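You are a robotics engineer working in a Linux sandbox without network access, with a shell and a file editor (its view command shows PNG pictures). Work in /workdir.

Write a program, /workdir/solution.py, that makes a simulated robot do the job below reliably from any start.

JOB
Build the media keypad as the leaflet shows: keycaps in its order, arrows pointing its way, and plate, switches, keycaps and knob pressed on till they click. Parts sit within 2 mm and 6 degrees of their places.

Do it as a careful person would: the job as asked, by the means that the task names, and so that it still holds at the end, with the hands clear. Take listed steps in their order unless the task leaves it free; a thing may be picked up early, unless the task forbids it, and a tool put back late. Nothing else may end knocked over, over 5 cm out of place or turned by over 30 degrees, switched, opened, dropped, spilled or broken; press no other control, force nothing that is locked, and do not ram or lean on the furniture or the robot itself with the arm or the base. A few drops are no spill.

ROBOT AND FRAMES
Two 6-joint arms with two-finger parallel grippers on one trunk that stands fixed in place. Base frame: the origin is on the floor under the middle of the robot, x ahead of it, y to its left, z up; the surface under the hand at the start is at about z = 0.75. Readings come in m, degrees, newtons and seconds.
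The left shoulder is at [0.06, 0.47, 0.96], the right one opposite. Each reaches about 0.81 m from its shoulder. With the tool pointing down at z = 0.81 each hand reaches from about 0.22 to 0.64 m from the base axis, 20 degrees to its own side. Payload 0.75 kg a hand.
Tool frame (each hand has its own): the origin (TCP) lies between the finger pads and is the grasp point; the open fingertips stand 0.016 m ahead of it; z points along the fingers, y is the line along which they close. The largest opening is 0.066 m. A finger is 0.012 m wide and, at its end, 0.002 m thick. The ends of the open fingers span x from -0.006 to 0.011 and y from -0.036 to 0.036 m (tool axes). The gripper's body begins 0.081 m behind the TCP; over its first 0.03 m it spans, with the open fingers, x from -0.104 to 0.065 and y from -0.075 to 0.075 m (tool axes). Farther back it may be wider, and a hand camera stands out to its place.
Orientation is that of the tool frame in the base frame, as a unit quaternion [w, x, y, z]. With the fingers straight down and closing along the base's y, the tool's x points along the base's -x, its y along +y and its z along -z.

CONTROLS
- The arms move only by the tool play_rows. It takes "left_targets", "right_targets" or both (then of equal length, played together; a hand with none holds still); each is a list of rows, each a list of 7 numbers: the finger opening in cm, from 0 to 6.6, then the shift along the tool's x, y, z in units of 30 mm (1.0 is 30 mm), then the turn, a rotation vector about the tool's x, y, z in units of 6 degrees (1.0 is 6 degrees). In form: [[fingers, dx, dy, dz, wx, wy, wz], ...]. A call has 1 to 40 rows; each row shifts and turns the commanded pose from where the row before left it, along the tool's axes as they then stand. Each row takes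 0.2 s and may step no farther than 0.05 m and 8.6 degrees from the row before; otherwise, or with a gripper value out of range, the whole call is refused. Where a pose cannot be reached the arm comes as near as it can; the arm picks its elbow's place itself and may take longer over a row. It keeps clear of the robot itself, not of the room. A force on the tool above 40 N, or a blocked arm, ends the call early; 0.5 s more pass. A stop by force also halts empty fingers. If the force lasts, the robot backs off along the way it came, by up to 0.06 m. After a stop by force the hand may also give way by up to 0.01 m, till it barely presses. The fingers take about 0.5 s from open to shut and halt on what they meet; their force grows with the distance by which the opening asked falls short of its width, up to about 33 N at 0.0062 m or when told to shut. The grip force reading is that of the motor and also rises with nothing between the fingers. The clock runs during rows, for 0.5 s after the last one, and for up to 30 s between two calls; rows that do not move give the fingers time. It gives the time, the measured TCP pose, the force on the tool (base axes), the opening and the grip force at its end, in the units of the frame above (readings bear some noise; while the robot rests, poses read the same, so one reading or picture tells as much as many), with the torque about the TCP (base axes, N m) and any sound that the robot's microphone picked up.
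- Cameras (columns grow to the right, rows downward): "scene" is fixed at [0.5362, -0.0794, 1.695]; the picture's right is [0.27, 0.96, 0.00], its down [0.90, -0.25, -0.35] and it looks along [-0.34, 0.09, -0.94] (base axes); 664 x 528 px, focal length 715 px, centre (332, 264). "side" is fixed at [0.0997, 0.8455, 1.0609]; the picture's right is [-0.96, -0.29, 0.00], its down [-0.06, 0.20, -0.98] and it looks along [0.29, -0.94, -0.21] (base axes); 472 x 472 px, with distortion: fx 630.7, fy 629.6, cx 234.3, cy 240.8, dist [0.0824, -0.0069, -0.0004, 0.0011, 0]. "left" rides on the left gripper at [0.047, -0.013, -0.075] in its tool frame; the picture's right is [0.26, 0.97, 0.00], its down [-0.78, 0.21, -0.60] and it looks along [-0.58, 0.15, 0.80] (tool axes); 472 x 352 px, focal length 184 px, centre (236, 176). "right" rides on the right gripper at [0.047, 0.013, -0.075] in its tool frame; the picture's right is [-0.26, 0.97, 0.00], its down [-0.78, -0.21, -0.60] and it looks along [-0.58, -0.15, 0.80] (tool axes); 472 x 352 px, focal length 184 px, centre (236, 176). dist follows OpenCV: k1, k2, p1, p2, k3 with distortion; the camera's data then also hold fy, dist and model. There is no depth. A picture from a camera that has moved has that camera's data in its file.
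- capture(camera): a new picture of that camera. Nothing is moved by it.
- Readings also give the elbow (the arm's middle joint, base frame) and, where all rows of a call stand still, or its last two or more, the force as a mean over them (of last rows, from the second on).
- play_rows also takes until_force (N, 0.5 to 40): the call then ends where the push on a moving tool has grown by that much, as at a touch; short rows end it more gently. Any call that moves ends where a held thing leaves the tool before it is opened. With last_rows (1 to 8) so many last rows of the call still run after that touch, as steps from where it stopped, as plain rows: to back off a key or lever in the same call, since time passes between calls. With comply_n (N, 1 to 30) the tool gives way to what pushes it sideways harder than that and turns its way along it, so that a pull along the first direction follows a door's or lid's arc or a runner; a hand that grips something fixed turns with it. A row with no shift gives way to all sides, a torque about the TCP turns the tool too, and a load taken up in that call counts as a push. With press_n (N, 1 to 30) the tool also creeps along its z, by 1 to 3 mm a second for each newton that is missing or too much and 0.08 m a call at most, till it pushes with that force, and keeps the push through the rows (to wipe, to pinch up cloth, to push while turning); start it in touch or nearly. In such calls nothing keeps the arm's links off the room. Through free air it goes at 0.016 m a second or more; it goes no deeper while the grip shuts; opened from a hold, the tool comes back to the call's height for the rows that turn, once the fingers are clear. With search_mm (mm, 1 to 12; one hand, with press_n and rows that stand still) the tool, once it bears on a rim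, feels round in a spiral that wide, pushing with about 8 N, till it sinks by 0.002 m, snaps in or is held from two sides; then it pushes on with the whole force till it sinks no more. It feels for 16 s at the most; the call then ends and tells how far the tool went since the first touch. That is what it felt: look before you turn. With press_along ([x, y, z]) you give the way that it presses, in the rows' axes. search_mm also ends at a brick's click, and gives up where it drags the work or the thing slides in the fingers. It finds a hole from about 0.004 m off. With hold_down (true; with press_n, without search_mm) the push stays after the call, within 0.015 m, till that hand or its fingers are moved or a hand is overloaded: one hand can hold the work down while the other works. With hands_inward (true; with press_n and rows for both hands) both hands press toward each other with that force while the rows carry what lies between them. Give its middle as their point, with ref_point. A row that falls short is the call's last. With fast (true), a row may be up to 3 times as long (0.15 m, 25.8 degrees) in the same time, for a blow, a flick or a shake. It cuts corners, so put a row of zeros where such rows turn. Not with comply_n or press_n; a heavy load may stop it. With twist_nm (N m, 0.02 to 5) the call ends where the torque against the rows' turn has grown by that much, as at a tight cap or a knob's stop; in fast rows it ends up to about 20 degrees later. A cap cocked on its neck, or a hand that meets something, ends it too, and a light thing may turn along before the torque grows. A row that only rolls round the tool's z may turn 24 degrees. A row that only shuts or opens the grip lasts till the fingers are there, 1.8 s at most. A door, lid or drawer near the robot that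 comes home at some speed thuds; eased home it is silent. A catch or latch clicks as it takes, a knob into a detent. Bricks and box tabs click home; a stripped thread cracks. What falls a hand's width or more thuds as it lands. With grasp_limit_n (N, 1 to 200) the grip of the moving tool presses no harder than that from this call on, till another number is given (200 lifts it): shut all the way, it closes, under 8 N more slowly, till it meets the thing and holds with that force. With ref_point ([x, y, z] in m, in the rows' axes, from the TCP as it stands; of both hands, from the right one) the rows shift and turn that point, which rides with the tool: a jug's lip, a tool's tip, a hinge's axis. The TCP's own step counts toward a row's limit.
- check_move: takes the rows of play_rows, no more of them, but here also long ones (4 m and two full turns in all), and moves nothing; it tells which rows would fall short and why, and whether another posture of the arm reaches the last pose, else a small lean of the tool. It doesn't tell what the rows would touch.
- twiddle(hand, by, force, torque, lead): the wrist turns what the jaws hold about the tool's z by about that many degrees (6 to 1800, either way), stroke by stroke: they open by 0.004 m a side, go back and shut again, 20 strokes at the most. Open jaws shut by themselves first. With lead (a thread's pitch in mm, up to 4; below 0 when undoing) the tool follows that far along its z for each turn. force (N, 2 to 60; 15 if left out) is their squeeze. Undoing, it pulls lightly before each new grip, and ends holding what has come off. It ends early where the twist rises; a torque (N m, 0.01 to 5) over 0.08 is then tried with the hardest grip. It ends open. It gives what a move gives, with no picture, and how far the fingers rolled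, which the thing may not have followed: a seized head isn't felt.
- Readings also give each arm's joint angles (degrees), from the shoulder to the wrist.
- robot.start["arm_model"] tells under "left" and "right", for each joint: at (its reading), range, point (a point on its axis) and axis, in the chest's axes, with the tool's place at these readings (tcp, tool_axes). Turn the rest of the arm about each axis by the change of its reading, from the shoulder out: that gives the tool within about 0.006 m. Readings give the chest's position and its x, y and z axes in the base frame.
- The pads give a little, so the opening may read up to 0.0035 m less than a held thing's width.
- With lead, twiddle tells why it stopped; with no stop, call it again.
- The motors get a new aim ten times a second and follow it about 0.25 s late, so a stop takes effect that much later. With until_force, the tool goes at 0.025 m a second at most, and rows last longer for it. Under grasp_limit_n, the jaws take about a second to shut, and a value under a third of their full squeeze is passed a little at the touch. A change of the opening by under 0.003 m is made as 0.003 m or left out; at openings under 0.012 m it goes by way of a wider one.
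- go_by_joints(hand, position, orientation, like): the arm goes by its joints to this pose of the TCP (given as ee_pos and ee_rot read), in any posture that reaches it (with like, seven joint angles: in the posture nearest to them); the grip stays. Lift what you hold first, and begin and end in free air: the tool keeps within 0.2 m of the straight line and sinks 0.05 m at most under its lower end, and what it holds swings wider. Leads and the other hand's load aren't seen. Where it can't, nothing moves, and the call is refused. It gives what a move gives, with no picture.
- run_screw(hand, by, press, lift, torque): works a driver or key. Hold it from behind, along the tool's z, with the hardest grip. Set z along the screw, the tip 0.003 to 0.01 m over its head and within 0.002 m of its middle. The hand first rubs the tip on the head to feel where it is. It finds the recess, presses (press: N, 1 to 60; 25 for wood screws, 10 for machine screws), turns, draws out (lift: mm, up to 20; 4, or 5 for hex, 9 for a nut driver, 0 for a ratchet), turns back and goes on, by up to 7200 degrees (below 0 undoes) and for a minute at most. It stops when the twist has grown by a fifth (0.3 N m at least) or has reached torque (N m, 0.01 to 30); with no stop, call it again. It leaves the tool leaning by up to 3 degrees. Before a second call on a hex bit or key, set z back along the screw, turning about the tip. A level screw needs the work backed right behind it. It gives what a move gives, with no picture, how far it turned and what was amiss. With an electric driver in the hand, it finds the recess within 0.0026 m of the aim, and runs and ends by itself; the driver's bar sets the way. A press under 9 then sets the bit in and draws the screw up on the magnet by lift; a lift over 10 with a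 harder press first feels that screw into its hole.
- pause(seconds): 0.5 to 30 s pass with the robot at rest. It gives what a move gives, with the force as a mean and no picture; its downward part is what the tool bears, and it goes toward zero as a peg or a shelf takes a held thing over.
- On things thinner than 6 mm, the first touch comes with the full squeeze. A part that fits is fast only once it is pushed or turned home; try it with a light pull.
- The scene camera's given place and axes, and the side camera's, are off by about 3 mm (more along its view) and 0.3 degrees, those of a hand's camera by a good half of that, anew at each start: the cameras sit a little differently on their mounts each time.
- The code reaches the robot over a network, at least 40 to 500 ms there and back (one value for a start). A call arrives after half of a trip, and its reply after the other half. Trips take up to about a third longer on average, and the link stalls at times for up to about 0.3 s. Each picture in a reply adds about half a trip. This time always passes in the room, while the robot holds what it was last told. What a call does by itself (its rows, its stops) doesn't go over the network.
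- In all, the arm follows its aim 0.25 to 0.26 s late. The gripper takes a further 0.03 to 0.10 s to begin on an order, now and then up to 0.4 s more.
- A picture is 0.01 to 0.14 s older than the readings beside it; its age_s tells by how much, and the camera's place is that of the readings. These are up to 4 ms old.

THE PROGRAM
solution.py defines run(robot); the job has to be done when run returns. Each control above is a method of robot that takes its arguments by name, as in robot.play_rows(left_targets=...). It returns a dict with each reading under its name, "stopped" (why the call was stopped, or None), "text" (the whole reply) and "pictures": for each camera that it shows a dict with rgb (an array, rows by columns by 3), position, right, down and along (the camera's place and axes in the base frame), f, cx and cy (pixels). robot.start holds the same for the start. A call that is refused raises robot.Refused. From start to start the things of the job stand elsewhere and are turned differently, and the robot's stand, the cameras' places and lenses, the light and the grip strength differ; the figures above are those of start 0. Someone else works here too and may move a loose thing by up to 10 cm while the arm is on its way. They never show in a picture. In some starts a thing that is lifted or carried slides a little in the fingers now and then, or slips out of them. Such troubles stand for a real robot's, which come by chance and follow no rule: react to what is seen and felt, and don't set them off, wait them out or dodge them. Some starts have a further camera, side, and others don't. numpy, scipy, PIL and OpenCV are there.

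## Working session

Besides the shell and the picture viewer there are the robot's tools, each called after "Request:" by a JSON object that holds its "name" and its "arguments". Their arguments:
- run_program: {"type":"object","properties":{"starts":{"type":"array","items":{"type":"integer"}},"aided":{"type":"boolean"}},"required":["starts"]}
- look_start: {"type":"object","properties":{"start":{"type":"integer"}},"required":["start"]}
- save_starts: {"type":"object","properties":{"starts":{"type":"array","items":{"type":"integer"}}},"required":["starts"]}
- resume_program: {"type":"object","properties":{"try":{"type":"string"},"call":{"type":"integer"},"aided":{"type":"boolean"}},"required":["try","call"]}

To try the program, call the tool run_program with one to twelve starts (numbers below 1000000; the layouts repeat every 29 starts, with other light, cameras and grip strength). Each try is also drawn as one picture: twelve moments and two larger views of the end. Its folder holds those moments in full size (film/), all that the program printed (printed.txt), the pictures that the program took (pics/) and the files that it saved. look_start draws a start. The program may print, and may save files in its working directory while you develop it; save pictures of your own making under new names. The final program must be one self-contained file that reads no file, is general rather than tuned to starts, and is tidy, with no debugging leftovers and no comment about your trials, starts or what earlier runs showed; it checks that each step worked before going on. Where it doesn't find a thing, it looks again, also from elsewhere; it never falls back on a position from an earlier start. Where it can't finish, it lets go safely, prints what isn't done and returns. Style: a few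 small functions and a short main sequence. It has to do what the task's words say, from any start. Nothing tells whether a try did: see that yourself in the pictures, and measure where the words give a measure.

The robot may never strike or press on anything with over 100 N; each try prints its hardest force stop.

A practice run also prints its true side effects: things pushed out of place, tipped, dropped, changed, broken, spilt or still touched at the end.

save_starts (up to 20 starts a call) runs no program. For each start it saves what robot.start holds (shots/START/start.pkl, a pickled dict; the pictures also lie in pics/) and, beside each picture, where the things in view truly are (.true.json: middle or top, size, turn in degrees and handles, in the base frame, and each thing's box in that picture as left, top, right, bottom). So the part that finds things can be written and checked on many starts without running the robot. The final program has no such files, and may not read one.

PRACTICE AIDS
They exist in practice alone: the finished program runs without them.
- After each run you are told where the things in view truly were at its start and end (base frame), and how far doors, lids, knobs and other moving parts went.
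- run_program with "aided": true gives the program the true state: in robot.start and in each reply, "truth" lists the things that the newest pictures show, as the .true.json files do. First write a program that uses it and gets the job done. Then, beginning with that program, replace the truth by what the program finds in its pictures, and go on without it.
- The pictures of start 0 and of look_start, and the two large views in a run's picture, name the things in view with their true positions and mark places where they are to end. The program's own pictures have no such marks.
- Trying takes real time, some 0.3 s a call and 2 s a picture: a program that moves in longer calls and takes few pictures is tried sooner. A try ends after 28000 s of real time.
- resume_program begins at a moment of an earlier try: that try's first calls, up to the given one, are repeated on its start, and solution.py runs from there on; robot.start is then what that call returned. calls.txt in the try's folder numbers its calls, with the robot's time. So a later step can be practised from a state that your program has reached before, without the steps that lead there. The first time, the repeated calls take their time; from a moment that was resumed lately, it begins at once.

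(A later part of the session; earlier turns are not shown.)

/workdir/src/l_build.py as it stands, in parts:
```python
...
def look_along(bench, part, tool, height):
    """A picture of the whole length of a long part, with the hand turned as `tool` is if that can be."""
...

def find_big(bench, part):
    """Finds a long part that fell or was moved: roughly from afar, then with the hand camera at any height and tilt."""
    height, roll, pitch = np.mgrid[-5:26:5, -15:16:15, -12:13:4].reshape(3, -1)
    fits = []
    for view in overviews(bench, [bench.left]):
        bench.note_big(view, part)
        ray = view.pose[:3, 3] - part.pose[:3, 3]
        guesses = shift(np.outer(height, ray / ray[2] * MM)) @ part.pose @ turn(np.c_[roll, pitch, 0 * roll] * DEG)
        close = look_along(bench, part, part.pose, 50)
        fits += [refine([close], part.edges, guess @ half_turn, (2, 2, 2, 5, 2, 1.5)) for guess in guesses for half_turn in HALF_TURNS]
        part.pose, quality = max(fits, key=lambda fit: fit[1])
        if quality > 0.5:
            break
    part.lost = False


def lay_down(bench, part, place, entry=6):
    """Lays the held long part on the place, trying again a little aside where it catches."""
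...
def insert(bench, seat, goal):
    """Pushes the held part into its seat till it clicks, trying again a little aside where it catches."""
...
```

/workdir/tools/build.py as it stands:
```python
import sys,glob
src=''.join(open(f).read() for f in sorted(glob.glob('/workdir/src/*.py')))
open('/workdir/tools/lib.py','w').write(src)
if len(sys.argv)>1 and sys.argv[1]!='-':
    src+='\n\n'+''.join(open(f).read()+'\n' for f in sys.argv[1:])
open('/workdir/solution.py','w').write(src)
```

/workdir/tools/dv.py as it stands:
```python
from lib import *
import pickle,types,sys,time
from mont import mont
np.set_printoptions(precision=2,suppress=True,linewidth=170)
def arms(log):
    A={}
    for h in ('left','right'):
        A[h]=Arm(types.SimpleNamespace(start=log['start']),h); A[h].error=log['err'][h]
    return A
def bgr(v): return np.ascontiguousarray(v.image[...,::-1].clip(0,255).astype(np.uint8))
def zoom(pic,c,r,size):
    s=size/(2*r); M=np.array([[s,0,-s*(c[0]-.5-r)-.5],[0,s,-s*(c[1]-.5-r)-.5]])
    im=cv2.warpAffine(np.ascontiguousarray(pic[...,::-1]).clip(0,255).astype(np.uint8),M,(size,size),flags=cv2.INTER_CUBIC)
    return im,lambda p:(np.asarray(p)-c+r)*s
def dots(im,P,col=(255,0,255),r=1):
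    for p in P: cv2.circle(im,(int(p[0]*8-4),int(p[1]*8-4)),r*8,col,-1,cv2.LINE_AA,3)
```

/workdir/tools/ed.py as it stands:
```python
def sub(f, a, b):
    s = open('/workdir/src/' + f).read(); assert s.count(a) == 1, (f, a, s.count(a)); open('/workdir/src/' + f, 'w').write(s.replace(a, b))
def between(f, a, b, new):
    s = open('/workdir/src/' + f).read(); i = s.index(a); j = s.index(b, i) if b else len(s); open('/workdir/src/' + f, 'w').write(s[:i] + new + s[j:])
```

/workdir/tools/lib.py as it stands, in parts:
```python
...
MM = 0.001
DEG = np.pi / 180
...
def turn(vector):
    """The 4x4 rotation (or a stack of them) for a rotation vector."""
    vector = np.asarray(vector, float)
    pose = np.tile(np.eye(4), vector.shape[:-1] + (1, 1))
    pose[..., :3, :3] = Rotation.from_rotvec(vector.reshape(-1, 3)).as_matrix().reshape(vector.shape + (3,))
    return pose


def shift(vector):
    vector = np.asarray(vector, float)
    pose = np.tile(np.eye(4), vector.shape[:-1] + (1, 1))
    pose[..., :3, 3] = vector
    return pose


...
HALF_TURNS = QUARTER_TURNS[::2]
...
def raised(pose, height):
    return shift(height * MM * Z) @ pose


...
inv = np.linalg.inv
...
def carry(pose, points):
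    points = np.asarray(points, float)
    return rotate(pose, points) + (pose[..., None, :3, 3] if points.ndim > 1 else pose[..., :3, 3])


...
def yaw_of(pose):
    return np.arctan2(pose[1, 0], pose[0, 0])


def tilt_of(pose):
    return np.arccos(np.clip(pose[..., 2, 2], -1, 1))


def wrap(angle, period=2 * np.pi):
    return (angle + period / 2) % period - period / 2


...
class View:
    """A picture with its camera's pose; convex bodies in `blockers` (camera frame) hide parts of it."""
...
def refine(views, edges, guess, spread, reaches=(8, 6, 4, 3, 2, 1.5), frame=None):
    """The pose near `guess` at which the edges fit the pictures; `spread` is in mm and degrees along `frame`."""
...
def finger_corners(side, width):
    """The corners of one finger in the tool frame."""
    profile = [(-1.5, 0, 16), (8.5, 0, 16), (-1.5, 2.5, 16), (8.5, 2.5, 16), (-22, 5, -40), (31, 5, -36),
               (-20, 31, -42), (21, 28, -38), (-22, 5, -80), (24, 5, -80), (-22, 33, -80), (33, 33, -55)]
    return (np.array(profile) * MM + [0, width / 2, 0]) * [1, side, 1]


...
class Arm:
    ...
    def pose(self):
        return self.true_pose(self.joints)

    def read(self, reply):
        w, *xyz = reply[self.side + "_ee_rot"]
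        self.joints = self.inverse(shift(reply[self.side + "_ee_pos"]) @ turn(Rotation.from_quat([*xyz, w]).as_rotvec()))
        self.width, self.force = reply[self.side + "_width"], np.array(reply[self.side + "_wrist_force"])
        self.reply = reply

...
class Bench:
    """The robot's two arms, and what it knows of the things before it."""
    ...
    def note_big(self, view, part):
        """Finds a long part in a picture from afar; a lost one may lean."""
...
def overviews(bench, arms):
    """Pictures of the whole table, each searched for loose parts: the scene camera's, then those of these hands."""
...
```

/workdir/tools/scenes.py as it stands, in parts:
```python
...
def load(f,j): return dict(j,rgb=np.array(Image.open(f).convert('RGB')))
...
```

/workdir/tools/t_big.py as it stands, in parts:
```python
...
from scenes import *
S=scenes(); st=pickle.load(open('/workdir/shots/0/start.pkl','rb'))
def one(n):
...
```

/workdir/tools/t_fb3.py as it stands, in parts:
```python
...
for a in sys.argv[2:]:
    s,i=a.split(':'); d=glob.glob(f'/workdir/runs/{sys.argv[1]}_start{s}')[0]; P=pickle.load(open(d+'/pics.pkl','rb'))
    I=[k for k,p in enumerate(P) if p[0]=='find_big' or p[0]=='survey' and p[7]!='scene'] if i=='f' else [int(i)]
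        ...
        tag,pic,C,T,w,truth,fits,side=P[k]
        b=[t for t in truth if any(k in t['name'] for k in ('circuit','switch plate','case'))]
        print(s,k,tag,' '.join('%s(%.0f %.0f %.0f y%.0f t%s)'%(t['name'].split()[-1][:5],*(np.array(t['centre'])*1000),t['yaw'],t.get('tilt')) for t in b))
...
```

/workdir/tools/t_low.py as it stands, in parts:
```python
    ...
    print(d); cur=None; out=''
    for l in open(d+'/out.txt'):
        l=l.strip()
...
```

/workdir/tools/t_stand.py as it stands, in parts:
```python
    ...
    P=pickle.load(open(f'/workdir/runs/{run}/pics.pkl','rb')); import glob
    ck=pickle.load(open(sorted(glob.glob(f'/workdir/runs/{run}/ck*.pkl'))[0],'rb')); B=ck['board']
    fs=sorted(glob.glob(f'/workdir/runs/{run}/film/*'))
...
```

View /workdir/tmp/a.png

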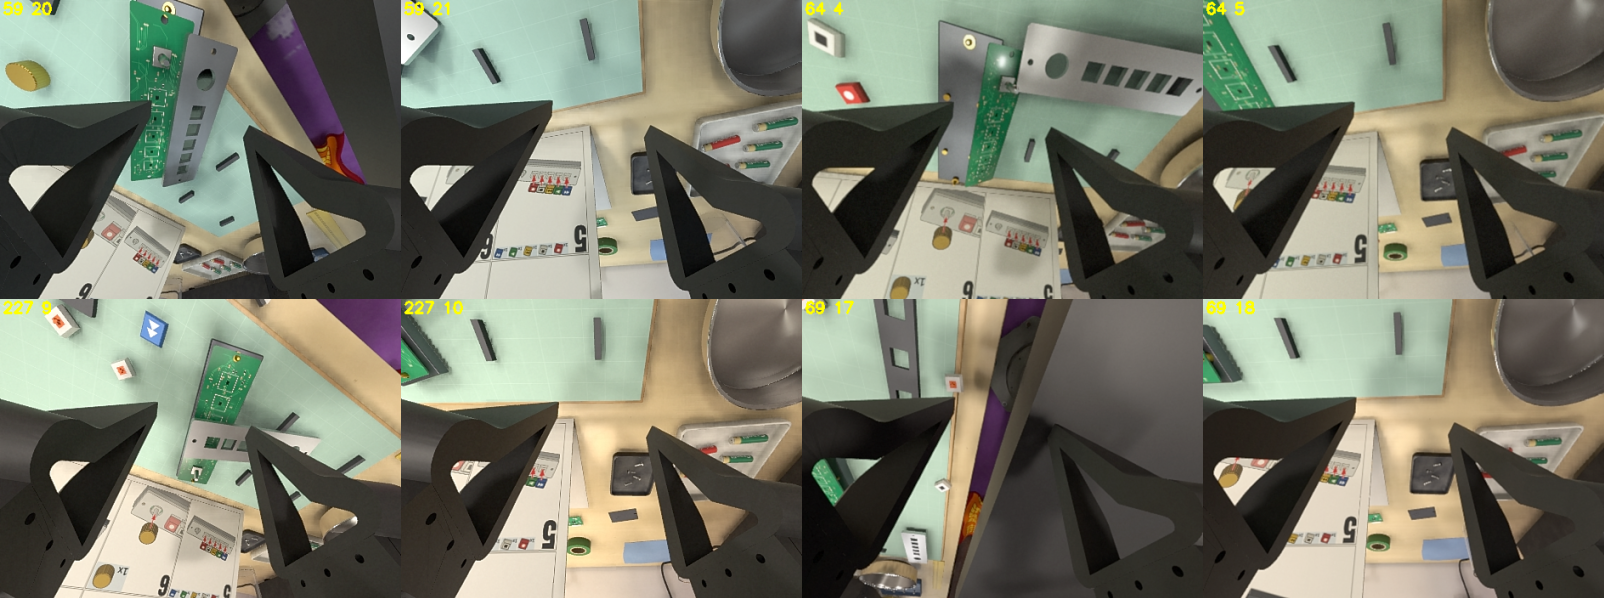

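```bash
cd /workdir/tools && cat > t_fb4.py <<'E'
from dv import *
import glob,re
from multiprocessing import Pool
st=pickle.load(open('/workdir/shots/0/start.pkl','rb'))
jobs=[]
for r in sys.argv[1:]:
  for d in sorted(glob.glob(f'/workdir/runs/{r}*')):
    if not glob.glob(d+'/ck*.pkl') or '62' in d: continue
    P=pickle.load(open(d+'/pics.pkl','rb')); names=re.findall(r'> find_big #\d+ t\d+ +(\w+)',open(d+'/out.txt').read()); seen=set()
    I=[i for i,p in enumerate(P[:-1]) if p[0]=='scene' and P[i+1][7]!='scene' and P[i+1][0] in('survey','find_big')]
    for i,name in zip(I,names):
        t=[t for t in P[i][5] if {'plate':'switch plate'}.get(name,name) in t['name']]
        if t and name!='case' and t[0]['tilt']<45 and name!='keypad':
            t=t[0]; key=(name,round(t['centre'][0]*100),round(t['centre'][1]*100),round(t['tilt']/4))
            if key not in seen: seen.add(key); jobs.append((d,i,name,t,P[i],P[i+1]))
def one(j):
    d,i,name,t,sc,cl=j; S=pickle.load(open(sorted(glob.glob(d+'/ck*.pkl'),key=lambda f:(len(f),f))[0],'rb'))
    b=Bench(types.SimpleNamespace(start=st)); b.board=S['board']; b.leaflet=S['leaflet']
    for p,q in zip((b.circuit,b.plate,b.keypad),S['parts']): p.pose,p.home=q['pose'],q['home']
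    part=b.plate if name=='plate' else b.circuit; part.lost=True
    if name=='plate': b.circuit.pose=raised(b.keypad.pose,19)
    v=View(sc[1]); t0=time.process_time(); b.note_big(v,part)
    e=lambda p:'%s T%d y%d'%(((carry(p,[0,0,.01 if name!='plate' else .0025])-t['centre'])*1000).round(),tilt_of(p)/DEG,wrap(yaw_of(p)-t['yaw']*DEG)/DEG)
    out='%s %d %s T%d scene %s'%(d[14:].replace('_start','/'),i,name,t['tilt'],e(part.pose))
    a=b.left; a.width=cl[4]; close=View(cl[1],cl[2],[carry(inv(cl[2])@cl[3],finger_corners(s,cl[4])) for s in(-1,1)])
    p,q=fit_leaning(v,close,part)
    return out+' close %s q%.2f %.0fs'%(e(p),q,time.process_time()-t0)
for l in Pool(2).imap(one,jobs): print(l)
E
cat > /tmp/e.py <<'E'
import sys; sys.path.insert(0,'/workdir/tools')
from ed import *
between('l_build.py','def find_big(','def lay_down(','''def fit_leaning(far, close, part):
    """The pose and its quality for a part whose height and tilt the far view left open."""
    height, roll, pitch = np.mgrid[-5:26:5, -15:16:15, -12:13:4].reshape(3, -1)
    ray = far.pose[:3, 3] - part.pose[:3, 3]
    guesses = shift(np.outer(height, ray / ray[2] * MM)) @ part.pose @ turn(np.c_[roll, pitch, 0 * roll] * DEG)
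    return max([refine([close], part.edges, guess @ half_turn, (2, 2, 2, 5, 2, 1.5)) for guess in guesses for half_turn in HALF_TURNS],
               key=lambda fit: fit[1])


def find_big(bench, part):
    """Finds a long part that fell or was moved: roughly from afar, then with the hand camera."""
    fits = []
    for view in overviews(bench, [bench.left]):
        bench.note_big(view, part)
        fits.append(fit_leaning(view, look_along(bench, part, part.pose, 50), part))
        part.pose, quality = max(fits, key=lambda fit: fit[1])
        if quality > 0.5:
            break
    part.lost = False


''')
E
python3 /tmp/e.py; python3 build.py; python3 t_fb4.py 050 045
```

```text
050/227 8 plate T10 scene [ 13. -69.  -4.] T40 y88 close [ 12. -63. -10.] T50 y-91 q0.42 14s
050/58 3 circuit T4 scene [ 3.  3. -2.] T8 y0 close [3. 2. 0.] T4 y0 q0.72 14s
050/58 16 plate T37 scene [ 5.  3. -6.] T36 y0 close [ 3.  1. -0.] T36 y0 q0.64 13s
050/58 24 plate T36 scene [ 5.  3. -3.] T35 y0 close [3. 2. 1.] T35 y0 q0.71 13s
050/58 30 circuit T8 scene [ 3.  1. -1.] T7 y0 close [2. 1. 0.] T8 y0 q0.65 14s
050/59 3 circuit T27 scene [ 4. -3. -1.] T25 y0 close [ 3. -2.  0.] T27 y0 q0.73 14s
050/59 15 plate T30 scene [ 4. -4. -3.] T24 y0 close [ 4. -2. -0.] T30 y0 q0.71 14s
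050/64 3 circuit T33 scene [-0. -2. -2.] T31 y0 close [ 1. -3. -0.] T31 y0 q0.50 14s
050/66 8 plate T30 scene [-2.  1. -4.] T29 y0 close [-4.  2.  1.] T29 y0 q0.67 13s
050/66 16 plate T31 scene [-3.  1. -3.] T30 y0 close [-4.  2.  1.] T30 y0 q0.64 13s
050/66 28 plate T34 scene [-2.  1. -5.] T33 y0 close [-3.  2.  0.] T34 y0 q0.64 13s
050/66 33 plate T0 scene [-4.  1.  0.] T0 y0 close [-4.  1.  1.] T0 y0 q0.78 13s
050/69 8 plate T20 scene [-1. -3. -3.] T19 y0 close [-3. -2.  0.] T19 y0 q0.67 13s
050/69 16 circuit T3 scene [-198. -185.  -16.] T52 y-178 close [-197. -183.  -20.] T50 y-177 q0.31 13s
050/71 3 circuit T4 scene [ 1. -7. -2.] T3 y0 close [ 0. -8. -0.] T4 y0 q0.69 13s
050/71 15 plate T11 scene [-2. -7.  3.] T15 y0 close [-0. -8.  0.] T11 y0 q0.81 13s
050/71 19 plate T13 scene [-2. -7.  2.] T13 y0 close [-1. -8. -0.] T12 y0 q0.79 13s
050/73 3 circuit T1 scene [-2.  6. -5.] T1 y0 close [-5.  3.  0.] T0 y0 q0.68 14s
050/73 15 plate T9 scene [-4.  5. -3.] T8 y0 close [-5.  3.  1.] T8 y0 q0.70 13s
045/58 3 circuit T4 scene [ 3.  2. -2.] T2 y0 close [3. 2. 0.] T3 y0 q0.69 13s
045/58 15 plate T37 scene [ 5.  3. -5.] T37 y0 close [3. 2. 0.] T37 y0 q0.64 12s
045/58 19 plate T41 scene [ 1.  4. -6.] T25 y0 close [ 2.  3. -1.] T7 y0 q0.39 13s
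045/59 3 circuit T25 scene [ 4. -4. -0.] T23 y0 close [ 3. -1.  0.] T26 y0 q0.74 12s
045/59 7 circuit T28 scene [ 4. -4. -1.] T26 y0 close [ 4. -2.  0.] T27 y0 q0.76 13s
045/61 3 circuit T4 scene [-12.   4.   3.] T3 y-2 close [-9.  4. -0.] T3 y0 q0.63 13s
045/61 14 plate T0 scene [-13.   3.   8.] T4 y-2 close [-10.   4.   1.] T0 y0 q0.67 13s
045/64 3 circuit T30 scene [-0. -2. -2.] T29 y0 close [ 1. -2. -1.] T29 y0 q0.59 13s
045/66 7 plate T19 scene [ -1.   1. -10.] T17 y0 close [-4.  1.  0.] T20 y0 q0.59 13s
045/66 11 plate T18 scene [ -0.   2. -10.] T15 y0 close [-4.  1.  0.] T17 y0 q0.55 13s
045/67 3 circuit T11 scene [ 2. -3. -3.] T8 y0 close [ 1. -2.  1.] T10 y0 q0.43 14s
045/67 14 plate T9 scene [ 3. -1. -2.] T40 y1 close [ 1. -2.  0.] T8 y0 q0.69 13s
045/69 7 plate T29 scene [-2. -3. -2.] T29 y0 close [-3. -2.  0.] T29 y0 q0.69 13s
045/71 3 circuit T4 scene [-0. -8. -2.] T3 y0 close [-0. -9. -0.] T5 y0 q0.62 13s
045/71 15 plate T8 scene [ 1. -6. -3.] T10 y0 close [ 0. -8.  0.] T8 y0 q0.84 13s
045/71 19 plate T13 scene [-1. -8.  2.] T14 y0 close [-1. -7. -2.] T8 y0 q0.11 12s
045/73 3 circuit T1 scene [-3.  6. -5.] T1 y0 close [-6.  4.  0.] T1 y0 q0.68 13s
045/73 14 plate T12 scene [-4.  5. -4.] T10 y0 close [-6.  4.  0.] T11 y0 q0.66 12s
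045/73 18 plate T0 scene [-5.  4.  0.] T0 y0 close [-6.  3.  1.] T0 y0 q0.76 13s
045/73 22 plate T3 scene [-5.  5.  1.] T1 y0 close [-5.  4.  0.] T2 y0 q0.61 12s
```

```bash
cd /workdir; wc -l src/*; cat src/a_base.py src/b_shapes.py src/c_view.py
```

```text
  122 src/a_base.py
  166 src/b_shapes.py
  135 src/c_view.py
  185 src/d_arm.py
   70 src/e_room.py
   83 src/f_bench.py
   36 src/g_cal.py
  152 src/h_parts.py
  169 src/i_bench.py
  130 src/j_plan.py
  169 src/k_handle.py
  331 src/l_build.py
 1748 total
import itertools
from contextlib import suppress
from dataclasses import dataclass, replace

import cv2
import numpy as np
from scipy.spatial.transform import Rotation

cv2.setNumThreads(1)

MM = 0.001
DEG = np.pi / 180
X, Y, Z = np.eye(3)
MAT_Z = 0.761
TABLE_Z = 0.750


class Trouble(Exception):
    """A step did not work."""


class Stopped(Trouble):
    """The robot ended a move early."""


class Declined(Trouble):
    """The robot did not begin a move."""


class Missing(Trouble):
    """A part is nowhere on the table."""


# ---------------------------------------------------------------- geometry

def unit(v):
    return v / (np.linalg.norm(v, axis=-1, keepdims=True) + 1e-12)


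def turn(vector):
    """The 4x4 rotation (or a stack of them) for a rotation vector."""
    vector = np.asarray(vector, float)
    pose = np.tile(np.eye(4), vector.shape[:-1] + (1, 1))
    pose[..., :3, :3] = Rotation.from_rotvec(vector.reshape(-1, 3)).as_matrix().reshape(vector.shape + (3,))
    return pose


def shift(vector):
    vector = np.asarray(vector, float)
    pose = np.tile(np.eye(4), vector.shape[:-1] + (1, 1))
    pose[..., :3, 3] = vector
    return pose


def about(axis, angle):
    return turn(np.multiply.outer(angle, axis))


QUARTER_TURNS = about(Z, np.arange(4) * np.pi / 2)
HALF_TURNS = QUARTER_TURNS[::2]


def flat(x, y, z, yaw):
    return shift([x, y, z]) @ about(Z, yaw)


def nudge(six):
    return shift(six[:3]) @ turn(six[3:])


def moved_to(pose, point):
    pose = np.array(pose)
    pose[..., :3, 3] = point
    return pose


def raised(pose, height):
    return shift(height * MM * Z) @ pose


def backed(pose, distance):
    return pose @ shift(-distance * MM * Z)


inv = np.linalg.inv


def rotate(pose, vectors):
    return vectors @ np.swapaxes(pose[..., :3, :3], -1, -2)


def carry(pose, points):
    points = np.asarray(points, float)
    return rotate(pose, points) + (pose[..., None, :3, 3] if points.ndim > 1 else pose[..., :3, 3])


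def rotation_vector(pose):
    return Rotation.from_matrix(pose[..., :3, :3]).as_rotvec()


def yaw_of(pose):
    return np.arctan2(pose[1, 0], pose[0, 0])


def tilt_of(pose):
    return np.arccos(np.clip(pose[..., 2, 2], -1, 1))


def wrap(angle, period=2 * np.pi):
    return (angle + period / 2) % period - period / 2


def gap(a, b):
    """Distance in the plane of the table."""
    return np.linalg.norm(np.asarray(a)[..., :2] - np.asarray(b)[..., :2], axis=-1)


def pointing_down(point, yaw, lean=0.0):
    """A tool pose; it leans about the line along which the fingers close."""
    return shift(point) @ about(Z, yaw) @ about(Y, np.pi + np.asarray(lean))


# ---------------------------------------------------------------- shapes (sizes in mm)

def oblong(length, width=None, x=0.0, y=0.0):
    return np.array([[-1, -1], [1, -1], [1, 1], [-1, 1]]) * [length / 2, (width or length) / 2] + [x, y]


def disc(diameter, x=0.0, y=0.0, corners=20):
    angles = np.arange(corners) * 2 * np.pi / corners
    return diameter / 2 * np.c_[np.cos(angles), np.sin(angles)] + [x, y]


def at_height(outline, z):
    return np.c_[outline, np.full(len(outline), z)] * MM


def edge(a, b, spacing, normal=Z, other=None, smooth=False):
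    """Rows of point, direction, the normals of both faces, and whether it shows only as a contour."""
    count = max(1, round(np.linalg.norm(b - a) / (spacing * MM)))
    points = a + np.outer((np.arange(count) + 1) / (count + 1), b - a)
    rest = np.r_[unit(b - a), normal, normal if other is None else other, smooth]
    return np.c_[points, np.tile(rest, (count, 1))]


def rim(outline, z, spacing=3, normal=Z):
    corners = at_height(outline, z)
    return np.vstack([edge(a, b, spacing, normal) for a, b in zip(corners, np.roll(corners, -1, 0))])


def solid(lower, z0, upper, z1, spacing=3, smooth=False):
    """The edges of a convex body between two outlines."""
    low, high = at_height(lower, z0), at_height(upper, z1)
    faces = unit(np.cross(np.roll(low, -1, 0) - low, high - low))
    return np.vstack([rows for i in range(len(low)) for rows in (
        edge(low[i - 1], low[i], spacing, faces[i - 1], -Z), edge(high[i - 1], high[i], spacing, faces[i - 1], Z),
        edge(low[i], high[i], spacing, faces[i - 1], faces[i], smooth))])


def finger_edges(side):
    """The outline of one open fingertip, as the hand camera sees it."""
    ends = np.array([(15.5, 50.4, -20), (8.3, 34.8, 15.7), (8.3, 33, 15.7), (-1.5, 33, 15.7), (-14.1, 36.4, -20)])
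    ends = ends * [1, side, 1] * MM
    return np.vstack([edge(ends[i], ends[i + 1], spacing, -Z) for i, spacing in ((0, 3), (2, 1.5), (3, 3))])


def spots_along(outline):
    """Places for a keycap that stands on its side against this outline, with x toward it."""
    for a, b in zip(outline, np.roll(outline, -1, 0)):
        count, inward = int(np.linalg.norm(b - a) / 26), np.arctan2(*(b - a)[::-1]) + np.pi / 2
        for i in range(count):
            yield flat(*(a + (b - a) * (i + 0.5) / count) * MM, 8.5 * MM, inward) @ shift(-4.5 * MM * X)


FINGER_EDGES = np.vstack([finger_edges(-1), finger_edges(1)])
MAT_EDGES = rim(oblong(582, 202), 0, 6)
RACK = oblong(190, 28, 165, -55)
STANDS = [oblong(5.4, 34, x, y) for x, y in ((-257, -45), (-133, -45), (-245, 45), (-145, 45))]
WALL_SPOTS = np.array([spot for outline in [RACK] + STANDS for spot in spots_along(outline)])
RACK_EDGES = np.vstack([rim(RACK, 6.2, 5)] + [rim(oblong(14.6, x=165 + 36 * i, y=-55), 6.2, 4) for i in range(-2, 3)])
KEY_X, KNOB_X = -16 + 19.05 * np.arange(-2, 3), 52
PIN_HOLES = [disc(4.3, x, corners=8) for x in (-73, 73)]
CASE_RIM = rim(oblong(159.5, 45.5), 13.4)
CASE_EDGES = np.vstack([CASE_RIM] + [rim(disc(5.3, x, y, 10), 19.2) for x in (-30, 30) for y in (-14, 14)])
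CIRCUIT_EDGES = np.vstack([rim(outline, 1.6) for outline in [oblong(154.3, 40.2)] + PIN_HOLES]
                          + [rim(oblong(*size, x), 1.6, 2) for x in KEY_X for size in ((3.2, 2.6), (12.7, 12.7), (15.3, 15.3))]
                          + [solid(oblong(12, x=KNOB_X), 1.6, oblong(12, x=KNOB_X), 8, 2)])
PLATE_EDGES = np.vstack([rim(outline, 5, 2.5) for outline in [oblong(160.3, 46.3), disc(17.8, KNOB_X)] + PIN_HOLES
                         + [oblong(14.05, x=x) for x in KEY_X]])

# Colours as (log red/green, log blue/green), measured from neutral grey.
MINT, WOOD, PLYWOOD = np.array([[-0.2, -0.06], [0.09, -0.24], [0.26, -0.42]])
HUES = dict(blue=(-0.45, 0.5), green=(-0.62, -0.5), yellow=(0.2, -0.95), red=(0.9, -0.05), orange=(0.68, -0.34))
PAINTS = list(HUES) + ["white", "black", "ground"]


def within(outline, points):
    sides, offsets = np.roll(outline, -1, 0) - outline, points[:, None, :2] - outline
    return (sides[:, 0] * offsets[..., 1] >= sides[:, 1] * offsets[..., 0]).all(1)


def face(outline, z, up, paint, marks=(), spacing=1.0):
    """Rows of point, normal times area and paint for a level face that bears marks (outline, paint)."""
    grid = np.stack(np.meshgrid(*[np.arange(-11.5, 12) * spacing] * 2), -1).reshape(-1, 2)
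    grid = grid[within(outline, grid)]
    paints = np.full(len(grid), PAINTS.index(paint))
    for shape, ink in marks:
        paints[within(shape, grid)] = PAINTS.index(ink)
    return np.c_[at_height(grid, z), np.tile(up * Z * spacing ** 2, (len(grid), 1)), paints]


def walls(lower, z0, upper, z1, paint):
    """Rows like those of `face`, for the walls between two outlines."""
    low, high, rows = at_height(lower, z0), at_height(upper, z1), []
    for i in range(len(low)):
        along, up = (low[i] - low[i - 1] + high[i] - high[i - 1]) / 2 / MM, (high[i] - low[i]) / MM
        counts = [int(np.linalg.norm(side) / 1.3) + 1 for side in (along, up)]
        for u, v in itertools.product(*[(np.arange(count) + 0.5) / count for count in counts]):
            point = (1 - v) * (u * low[i] + (1 - u) * low[i - 1]) + v * (u * high[i] + (1 - u) * high[i - 1])
            rows.append([*point, *np.cross(along, up) / np.prod(counts), PAINTS.index(paint)])
    return np.array(rows)


def arrow(back, tip, half):
    return np.array([[back, -half], [tip, 0], [back, half]])[::1 if tip > back else -1]


@dataclass(eq=False)
class Kind:
    """A kind of small part. Its frame lies in the middle of its underside, with x toward the knob's end."""
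    name: str
    edges: np.ndarray
    skin: np.ndarray
    marked: np.ndarray      # the face that bears its mark
    aliases: np.ndarray     # the turns of it that only the mark tells apart
    corners: np.ndarray
    width: float
    middle: float           # the height of its middle
    rests: tuple            # the tilts at which it lies still
    turns: int              # in how many ways it fits its place
    hold: float             # the height of the fingertips on it when it is fitted
    entry: float            # how far above its seat it meets the keypad
    seat: float             # the height of its seat over the underside of the case
    top: float              # the height of the face on which it may be pressed


PROPPED = 100               # the tilt of a keycap that stands on its side, which it does only against a wall


def keycap(colour, ink, symbol, turns):
    body = oblong(18.1), 0, oblong(15.6), 9
    top = face(body[2], 9, 1, colour, [(mark, ink) for mark in symbol])
    edges = [solid(*body, 1.5), rim(oblong(16), 0, 2.5, -Z), rim(disc(5.5, corners=8), 1, 1, -Z)]
    return Kind(colour + " keycap", np.vstack(edges + [rim(mark, 9, 1.5) for mark in symbol]),
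                np.vstack([walls(*body, colour), face(body[0], 0, -1, colour), top]), top, QUARTER_TURNS[:4 // turns],
                np.vstack([at_height(*body[:2]), at_height(*body[2:])]), width=18, middle=4.5, rests=(0, PROPPED, 180),
                turns=turns, hold=2, entry=4.5, seat=31.1, top=9)


def key_switch():
    base, lid, stem = (oblong(12.6), 0, oblong(14.6), 5), (oblong(15.6), 5.2, oblong(13.2), 11.7), (oblong(4), 11.7, oblong(4), 15)
    top = face(lid[2], 11.7, 1, "white", [(oblong(6.2), "orange")])
    edges = [solid(*lid, 1.5), rim(oblong(6.2), 11.8, 1.5), rim(base[0], 0, 1.5, -Z)]
    skin = [walls(*base, "black"), face(base[0], 0, -1, "black"), walls(*lid, "white"), walls(*stem, "orange"), top]
    corners = [at_height(*level) for level in (base[:2], lid[:2], lid[2:], (disc(4.2, corners=4), 15))]
    return Kind("switch", np.vstack(edges), np.vstack(skin), top, QUARTER_TURNS[:1], np.vstack(corners), width=15.6, middle=7,
                rests=(0, 73, 104, 146), turns=4, hold=7.8, entry=5, seat=20.6, top=12)


def knob():
    body = disc(22), 0, disc(22.1), 15.7
    underside = face(body[0], 0, -1, "yellow", [(disc(6.5), "black")], 1.5)
    skin = [walls(*body, "yellow"), face(body[2], 15.7, 1, "yellow", spacing=1.5), underside]
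    return Kind("knob", np.vstack([solid(*body, 1.8, True), rim(disc(6.5, corners=10), 0, 1, -Z)]), np.vstack(skin), underside,
                np.array([np.eye(4), shift(15.7 * MM * Z) @ about(Y, np.pi)]),
                np.vstack([at_height(*body[:2]), at_height(*body[2:])]), width=22, middle=8, rests=(0, 90, 180),
                turns=24, hold=4, entry=12, seat=26.6, top=15.7)


SWITCH, KNOB = key_switch(), knob()
KEYCAPS = [keycap("blue", "white", [arrow(5.2, 0, 4.3), arrow(0, -5.2, 4.3)], 1),
           keycap("green", "white", [arrow(-3.5, 4.7, 4.6)], 1),
           keycap("yellow", "black", [arrow(-5.2, 0, 4.3), arrow(0, 5.2, 4.3)], 1),
           keycap("white", "black", [oblong(7.2)], 4),
           keycap("red", "white", [disc(8)], 4)]
KINDS = [SWITCH, *KEYCAPS, KNOB]


# ---------------------------------------------------------------- pictures

def camera_pose(picture):
    axes = np.array([picture["right"], picture["down"], picture["along"]]).T
    return shift(picture["position"]) @ turn(Rotation.from_matrix(axes).as_rotvec())


class View:
    """A picture with its camera's pose; convex bodies in `blockers` (camera frame) hide parts of it."""

    def __init__(self, picture, pose=None, blockers=()):
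        self.pose = camera_pose(picture) if pose is None else pose
        self.focal, self.centre = picture["f"], np.array([picture["cx"], picture["cy"]])
        self.image = cv2.GaussianBlur(picture["rgb"].astype(np.float32), (0, 0), 0.6)
        self.open = np.zeros(self.image.shape[:2], np.float32)
        self.open[3:-3, 3:-3] = 1
        for corners in blockers:
            self.hide(corners)

    def hide(self, corners):
        hull = cv2.convexHull(self.pixels(corners).clip(-9000, 9000).astype(np.int32))
        cv2.fillConvexPoly(self.open, hull, 0)
        cv2.polylines(self.open, [hull], True, 0, 3)

    def pixels(self, points):
        return self.centre + self.focal * points[..., :2] / np.maximum(points[..., 2:], 4 * MM)

    def project(self, points):
        return self.pixels(carry(inv(self.pose), points))

    def hits(self, pixels, z):
        """Where the rays through these pixels meet the level z."""
        rays = rotate(self.pose, np.insert((pixels - self.centre) / self.focal, 2, 1, axis=-1))
        return self.pose[:3, 3] + rays * (z - self.pose[2, 3]) / np.minimum(rays[..., 2:], -0.01)


def sample(image, pixels):
    grid = pixels.reshape(-1, pixels.shape[-2], 2).astype(np.float32) - 0.5
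    parts = [cv2.remap(image, grid[i:i + 30000], None, cv2.INTER_LINEAR) for i in range(0, len(grid), 30000)]
    return np.concatenate(parts).reshape(pixels.shape[:-1] + image.shape[2:])


def any_contrast(change):
    return np.linalg.norm(change, axis=-1)


def onto_mat(change):
    return 3 * np.maximum(change @ [1, -1, 0], 0)


def seen_edges(view, edges, placed):
    """The edge points that face the camera and are not hidden, with their pixels and normals."""
    points = carry(placed, edges[:, :3])
    one, other = [(rotate(placed, edges[:, i:i + 3]) * unit(points)).sum(1) < -0.02 for i in (6, 9)]
    pixels = view.pixels(points)
    along = unit(view.pixels(points + 0.1 * MM * rotate(placed, edges[:, 3:6])) - pixels)
    keep = np.where(edges[:, 12] > 0, one ^ other, one | other) & (sample(view.open, pixels) > 0.99)
    keep = np.flatnonzero(keep)[np.unique(pixels[keep] // 2.5 @ [1, 1000], return_index=True)[1]]
    return edges[keep, :3], pixels[keep], along[keep] @ [[0, 1], [-1, 0]]


def clearness(change, level):
    return np.tanh(5 * change / (level.mean(-1) + 20))


def nearest_edges(view, pixels, normals, reach, contrast):
    """How far along each normal the picture has an edge, and how clear (0 to 1) that edge is."""
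    steps = np.arange(-reach - 1, reach + 1.01, 0.5)
    line = pixels[:, None] + steps[:, None] * normals[:, None]
    side = 0.7 * (normals @ [[0, 1], [-1, 0]])[:, None]
    profile = (sample(view.image, line + side) + sample(view.image, line - side)) / 2
    slope = contrast(profile[:, 2:] - profile[:, :-2])
    steps = steps[2:-2]
    before, here, after = slope[:, :-2], slope[:, 1:-1], slope[:, 2:]
    clear = clearness(here, profile[:, 2:-2]) * (here >= np.maximum(before, after))
    clear *= sample(view.open, line[:, 2:-2]) > 0.5
    best = np.arange(len(pixels)), np.argmax(clear * np.exp(-1.2 * (steps / reach) ** 2), 1)
    bend = np.minimum(before[best] - 2 * here[best] + after[best], -1e-6)
    return steps[best[1]] + np.clip((before[best] - after[best]) / bend, -1, 1) / 4, clear[best] ** 2


def align(sights, place, spread, reaches, start=None):
    """Finds the numbers x (near zero, within about `spread`) that lay model edges on picture edges.

    `sights` lists (view, edges); place(x) gives each one's model-to-camera transform.
    Returns x and the share of the visible edge points that found their edge.
    """
    spread = np.asarray(spread, float)
    x = np.zeros(len(spread)) if start is None else np.array(start)
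    for reach in reaches:
        placed = np.array([place(x + step) for step in np.vstack([0 * x, np.diag(spread) * 1e-4])])
        rows = [np.zeros((0, len(x) + 2))]
        for i, (view, edges) in enumerate(sights):
            points, pixels, normals = seen_edges(view, edges, placed[0, i])
            if len(points):
                contrast = onto_mat if edges is MAT_EDGES else any_contrast
                slopes = ((view.pixels(carry(placed[1:, i], points)) - pixels) * normals).sum(2).T / 1e-4
                rows.append(np.column_stack([slopes, *nearest_edges(view, pixels, normals, reach, contrast)]))
        rows = np.vstack(rows)
        slopes, offsets, clear, change = rows[:, :-2], rows[:, -2], rows[:, -1], 0 * x
        for _ in range(5):
            miss = offsets - slopes @ change
            weighted = slopes.T * clear / (1 + (miss / (0.25 * reach + 0.2)) ** 2) ** 2 / (0.25 * reach + 0.2) ** 2
            change = np.linalg.solve(weighted @ slopes + np.eye(len(x)), weighted @ offsets - x / spread)
        x = x + change * spread
    return x, (clear * np.exp(-(miss / 0.8) ** 2)).sum() / (len(miss) + 10)


def refine(views, edges, guess, spread, reaches=(8, 6, 4, 3, 2, 1.5), frame=None):
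    """The pose near `guess` at which the edges fit the pictures; `spread` is in mm and degrees along `frame`."""
    frame = guess if frame is None else frame
    nudged = lambda x: frame @ nudge(x) @ inv(frame) @ guess
    x, quality = align([(view, edges) for view in views], lambda x: [inv(view.pose) @ nudged(x) for view in views],
                       np.multiply(spread, [MM, MM, MM, DEG, DEG, DEG]), reaches)
    return nudged(x), quality


def locate(view, edges, guess, spread, frame=None):
    """Like `refine`, but from several starts along the frame's x and y, so that no edge is taken for its neighbour."""
    frame = guess if frame is None else frame
    steps = np.stack(np.meshgrid(*[np.arange(-2.5, 2.51, 0.5 / size) * size for size in spread[:2]], [0]), -1)[:, :, 0]
    poses = frame @ shift(steps * MM) @ inv(frame) @ guess
    points, _, normals = seen_edges(view, edges, inv(view.pose) @ guess)
    if len(points) < 10:
        return guess, 0
    pixels = view.project(carry(poses, points))
    one, other = sample(view.image, pixels + 0.8 * normals), sample(view.image, pixels - 0.8 * normals)
    scores = (clearness(any_contrast(one - other), (one + other) / 2) ** 2).mean(-1).astype(np.float32)
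    starts = [poses[peak] for peak in sorted(peaks(scores, 2, 0), key=lambda peak: -scores[peak])[:4]]
    fits = [refine([view], edges, start, spread, (3, 2, 1.5), frame) for start in starts]
    fits.append(refine([view], edges, guess, spread, (6, 4, 3, 2, 1.5), frame))
    way = lambda pose: (inv(frame) @ pose @ inv(guess) @ frame)[:2, 3] / MM / spread[:2]
    return max(fits, key=lambda fit: fit[1] - 0.01 * (way(fit[0]) ** 2).sum())
```

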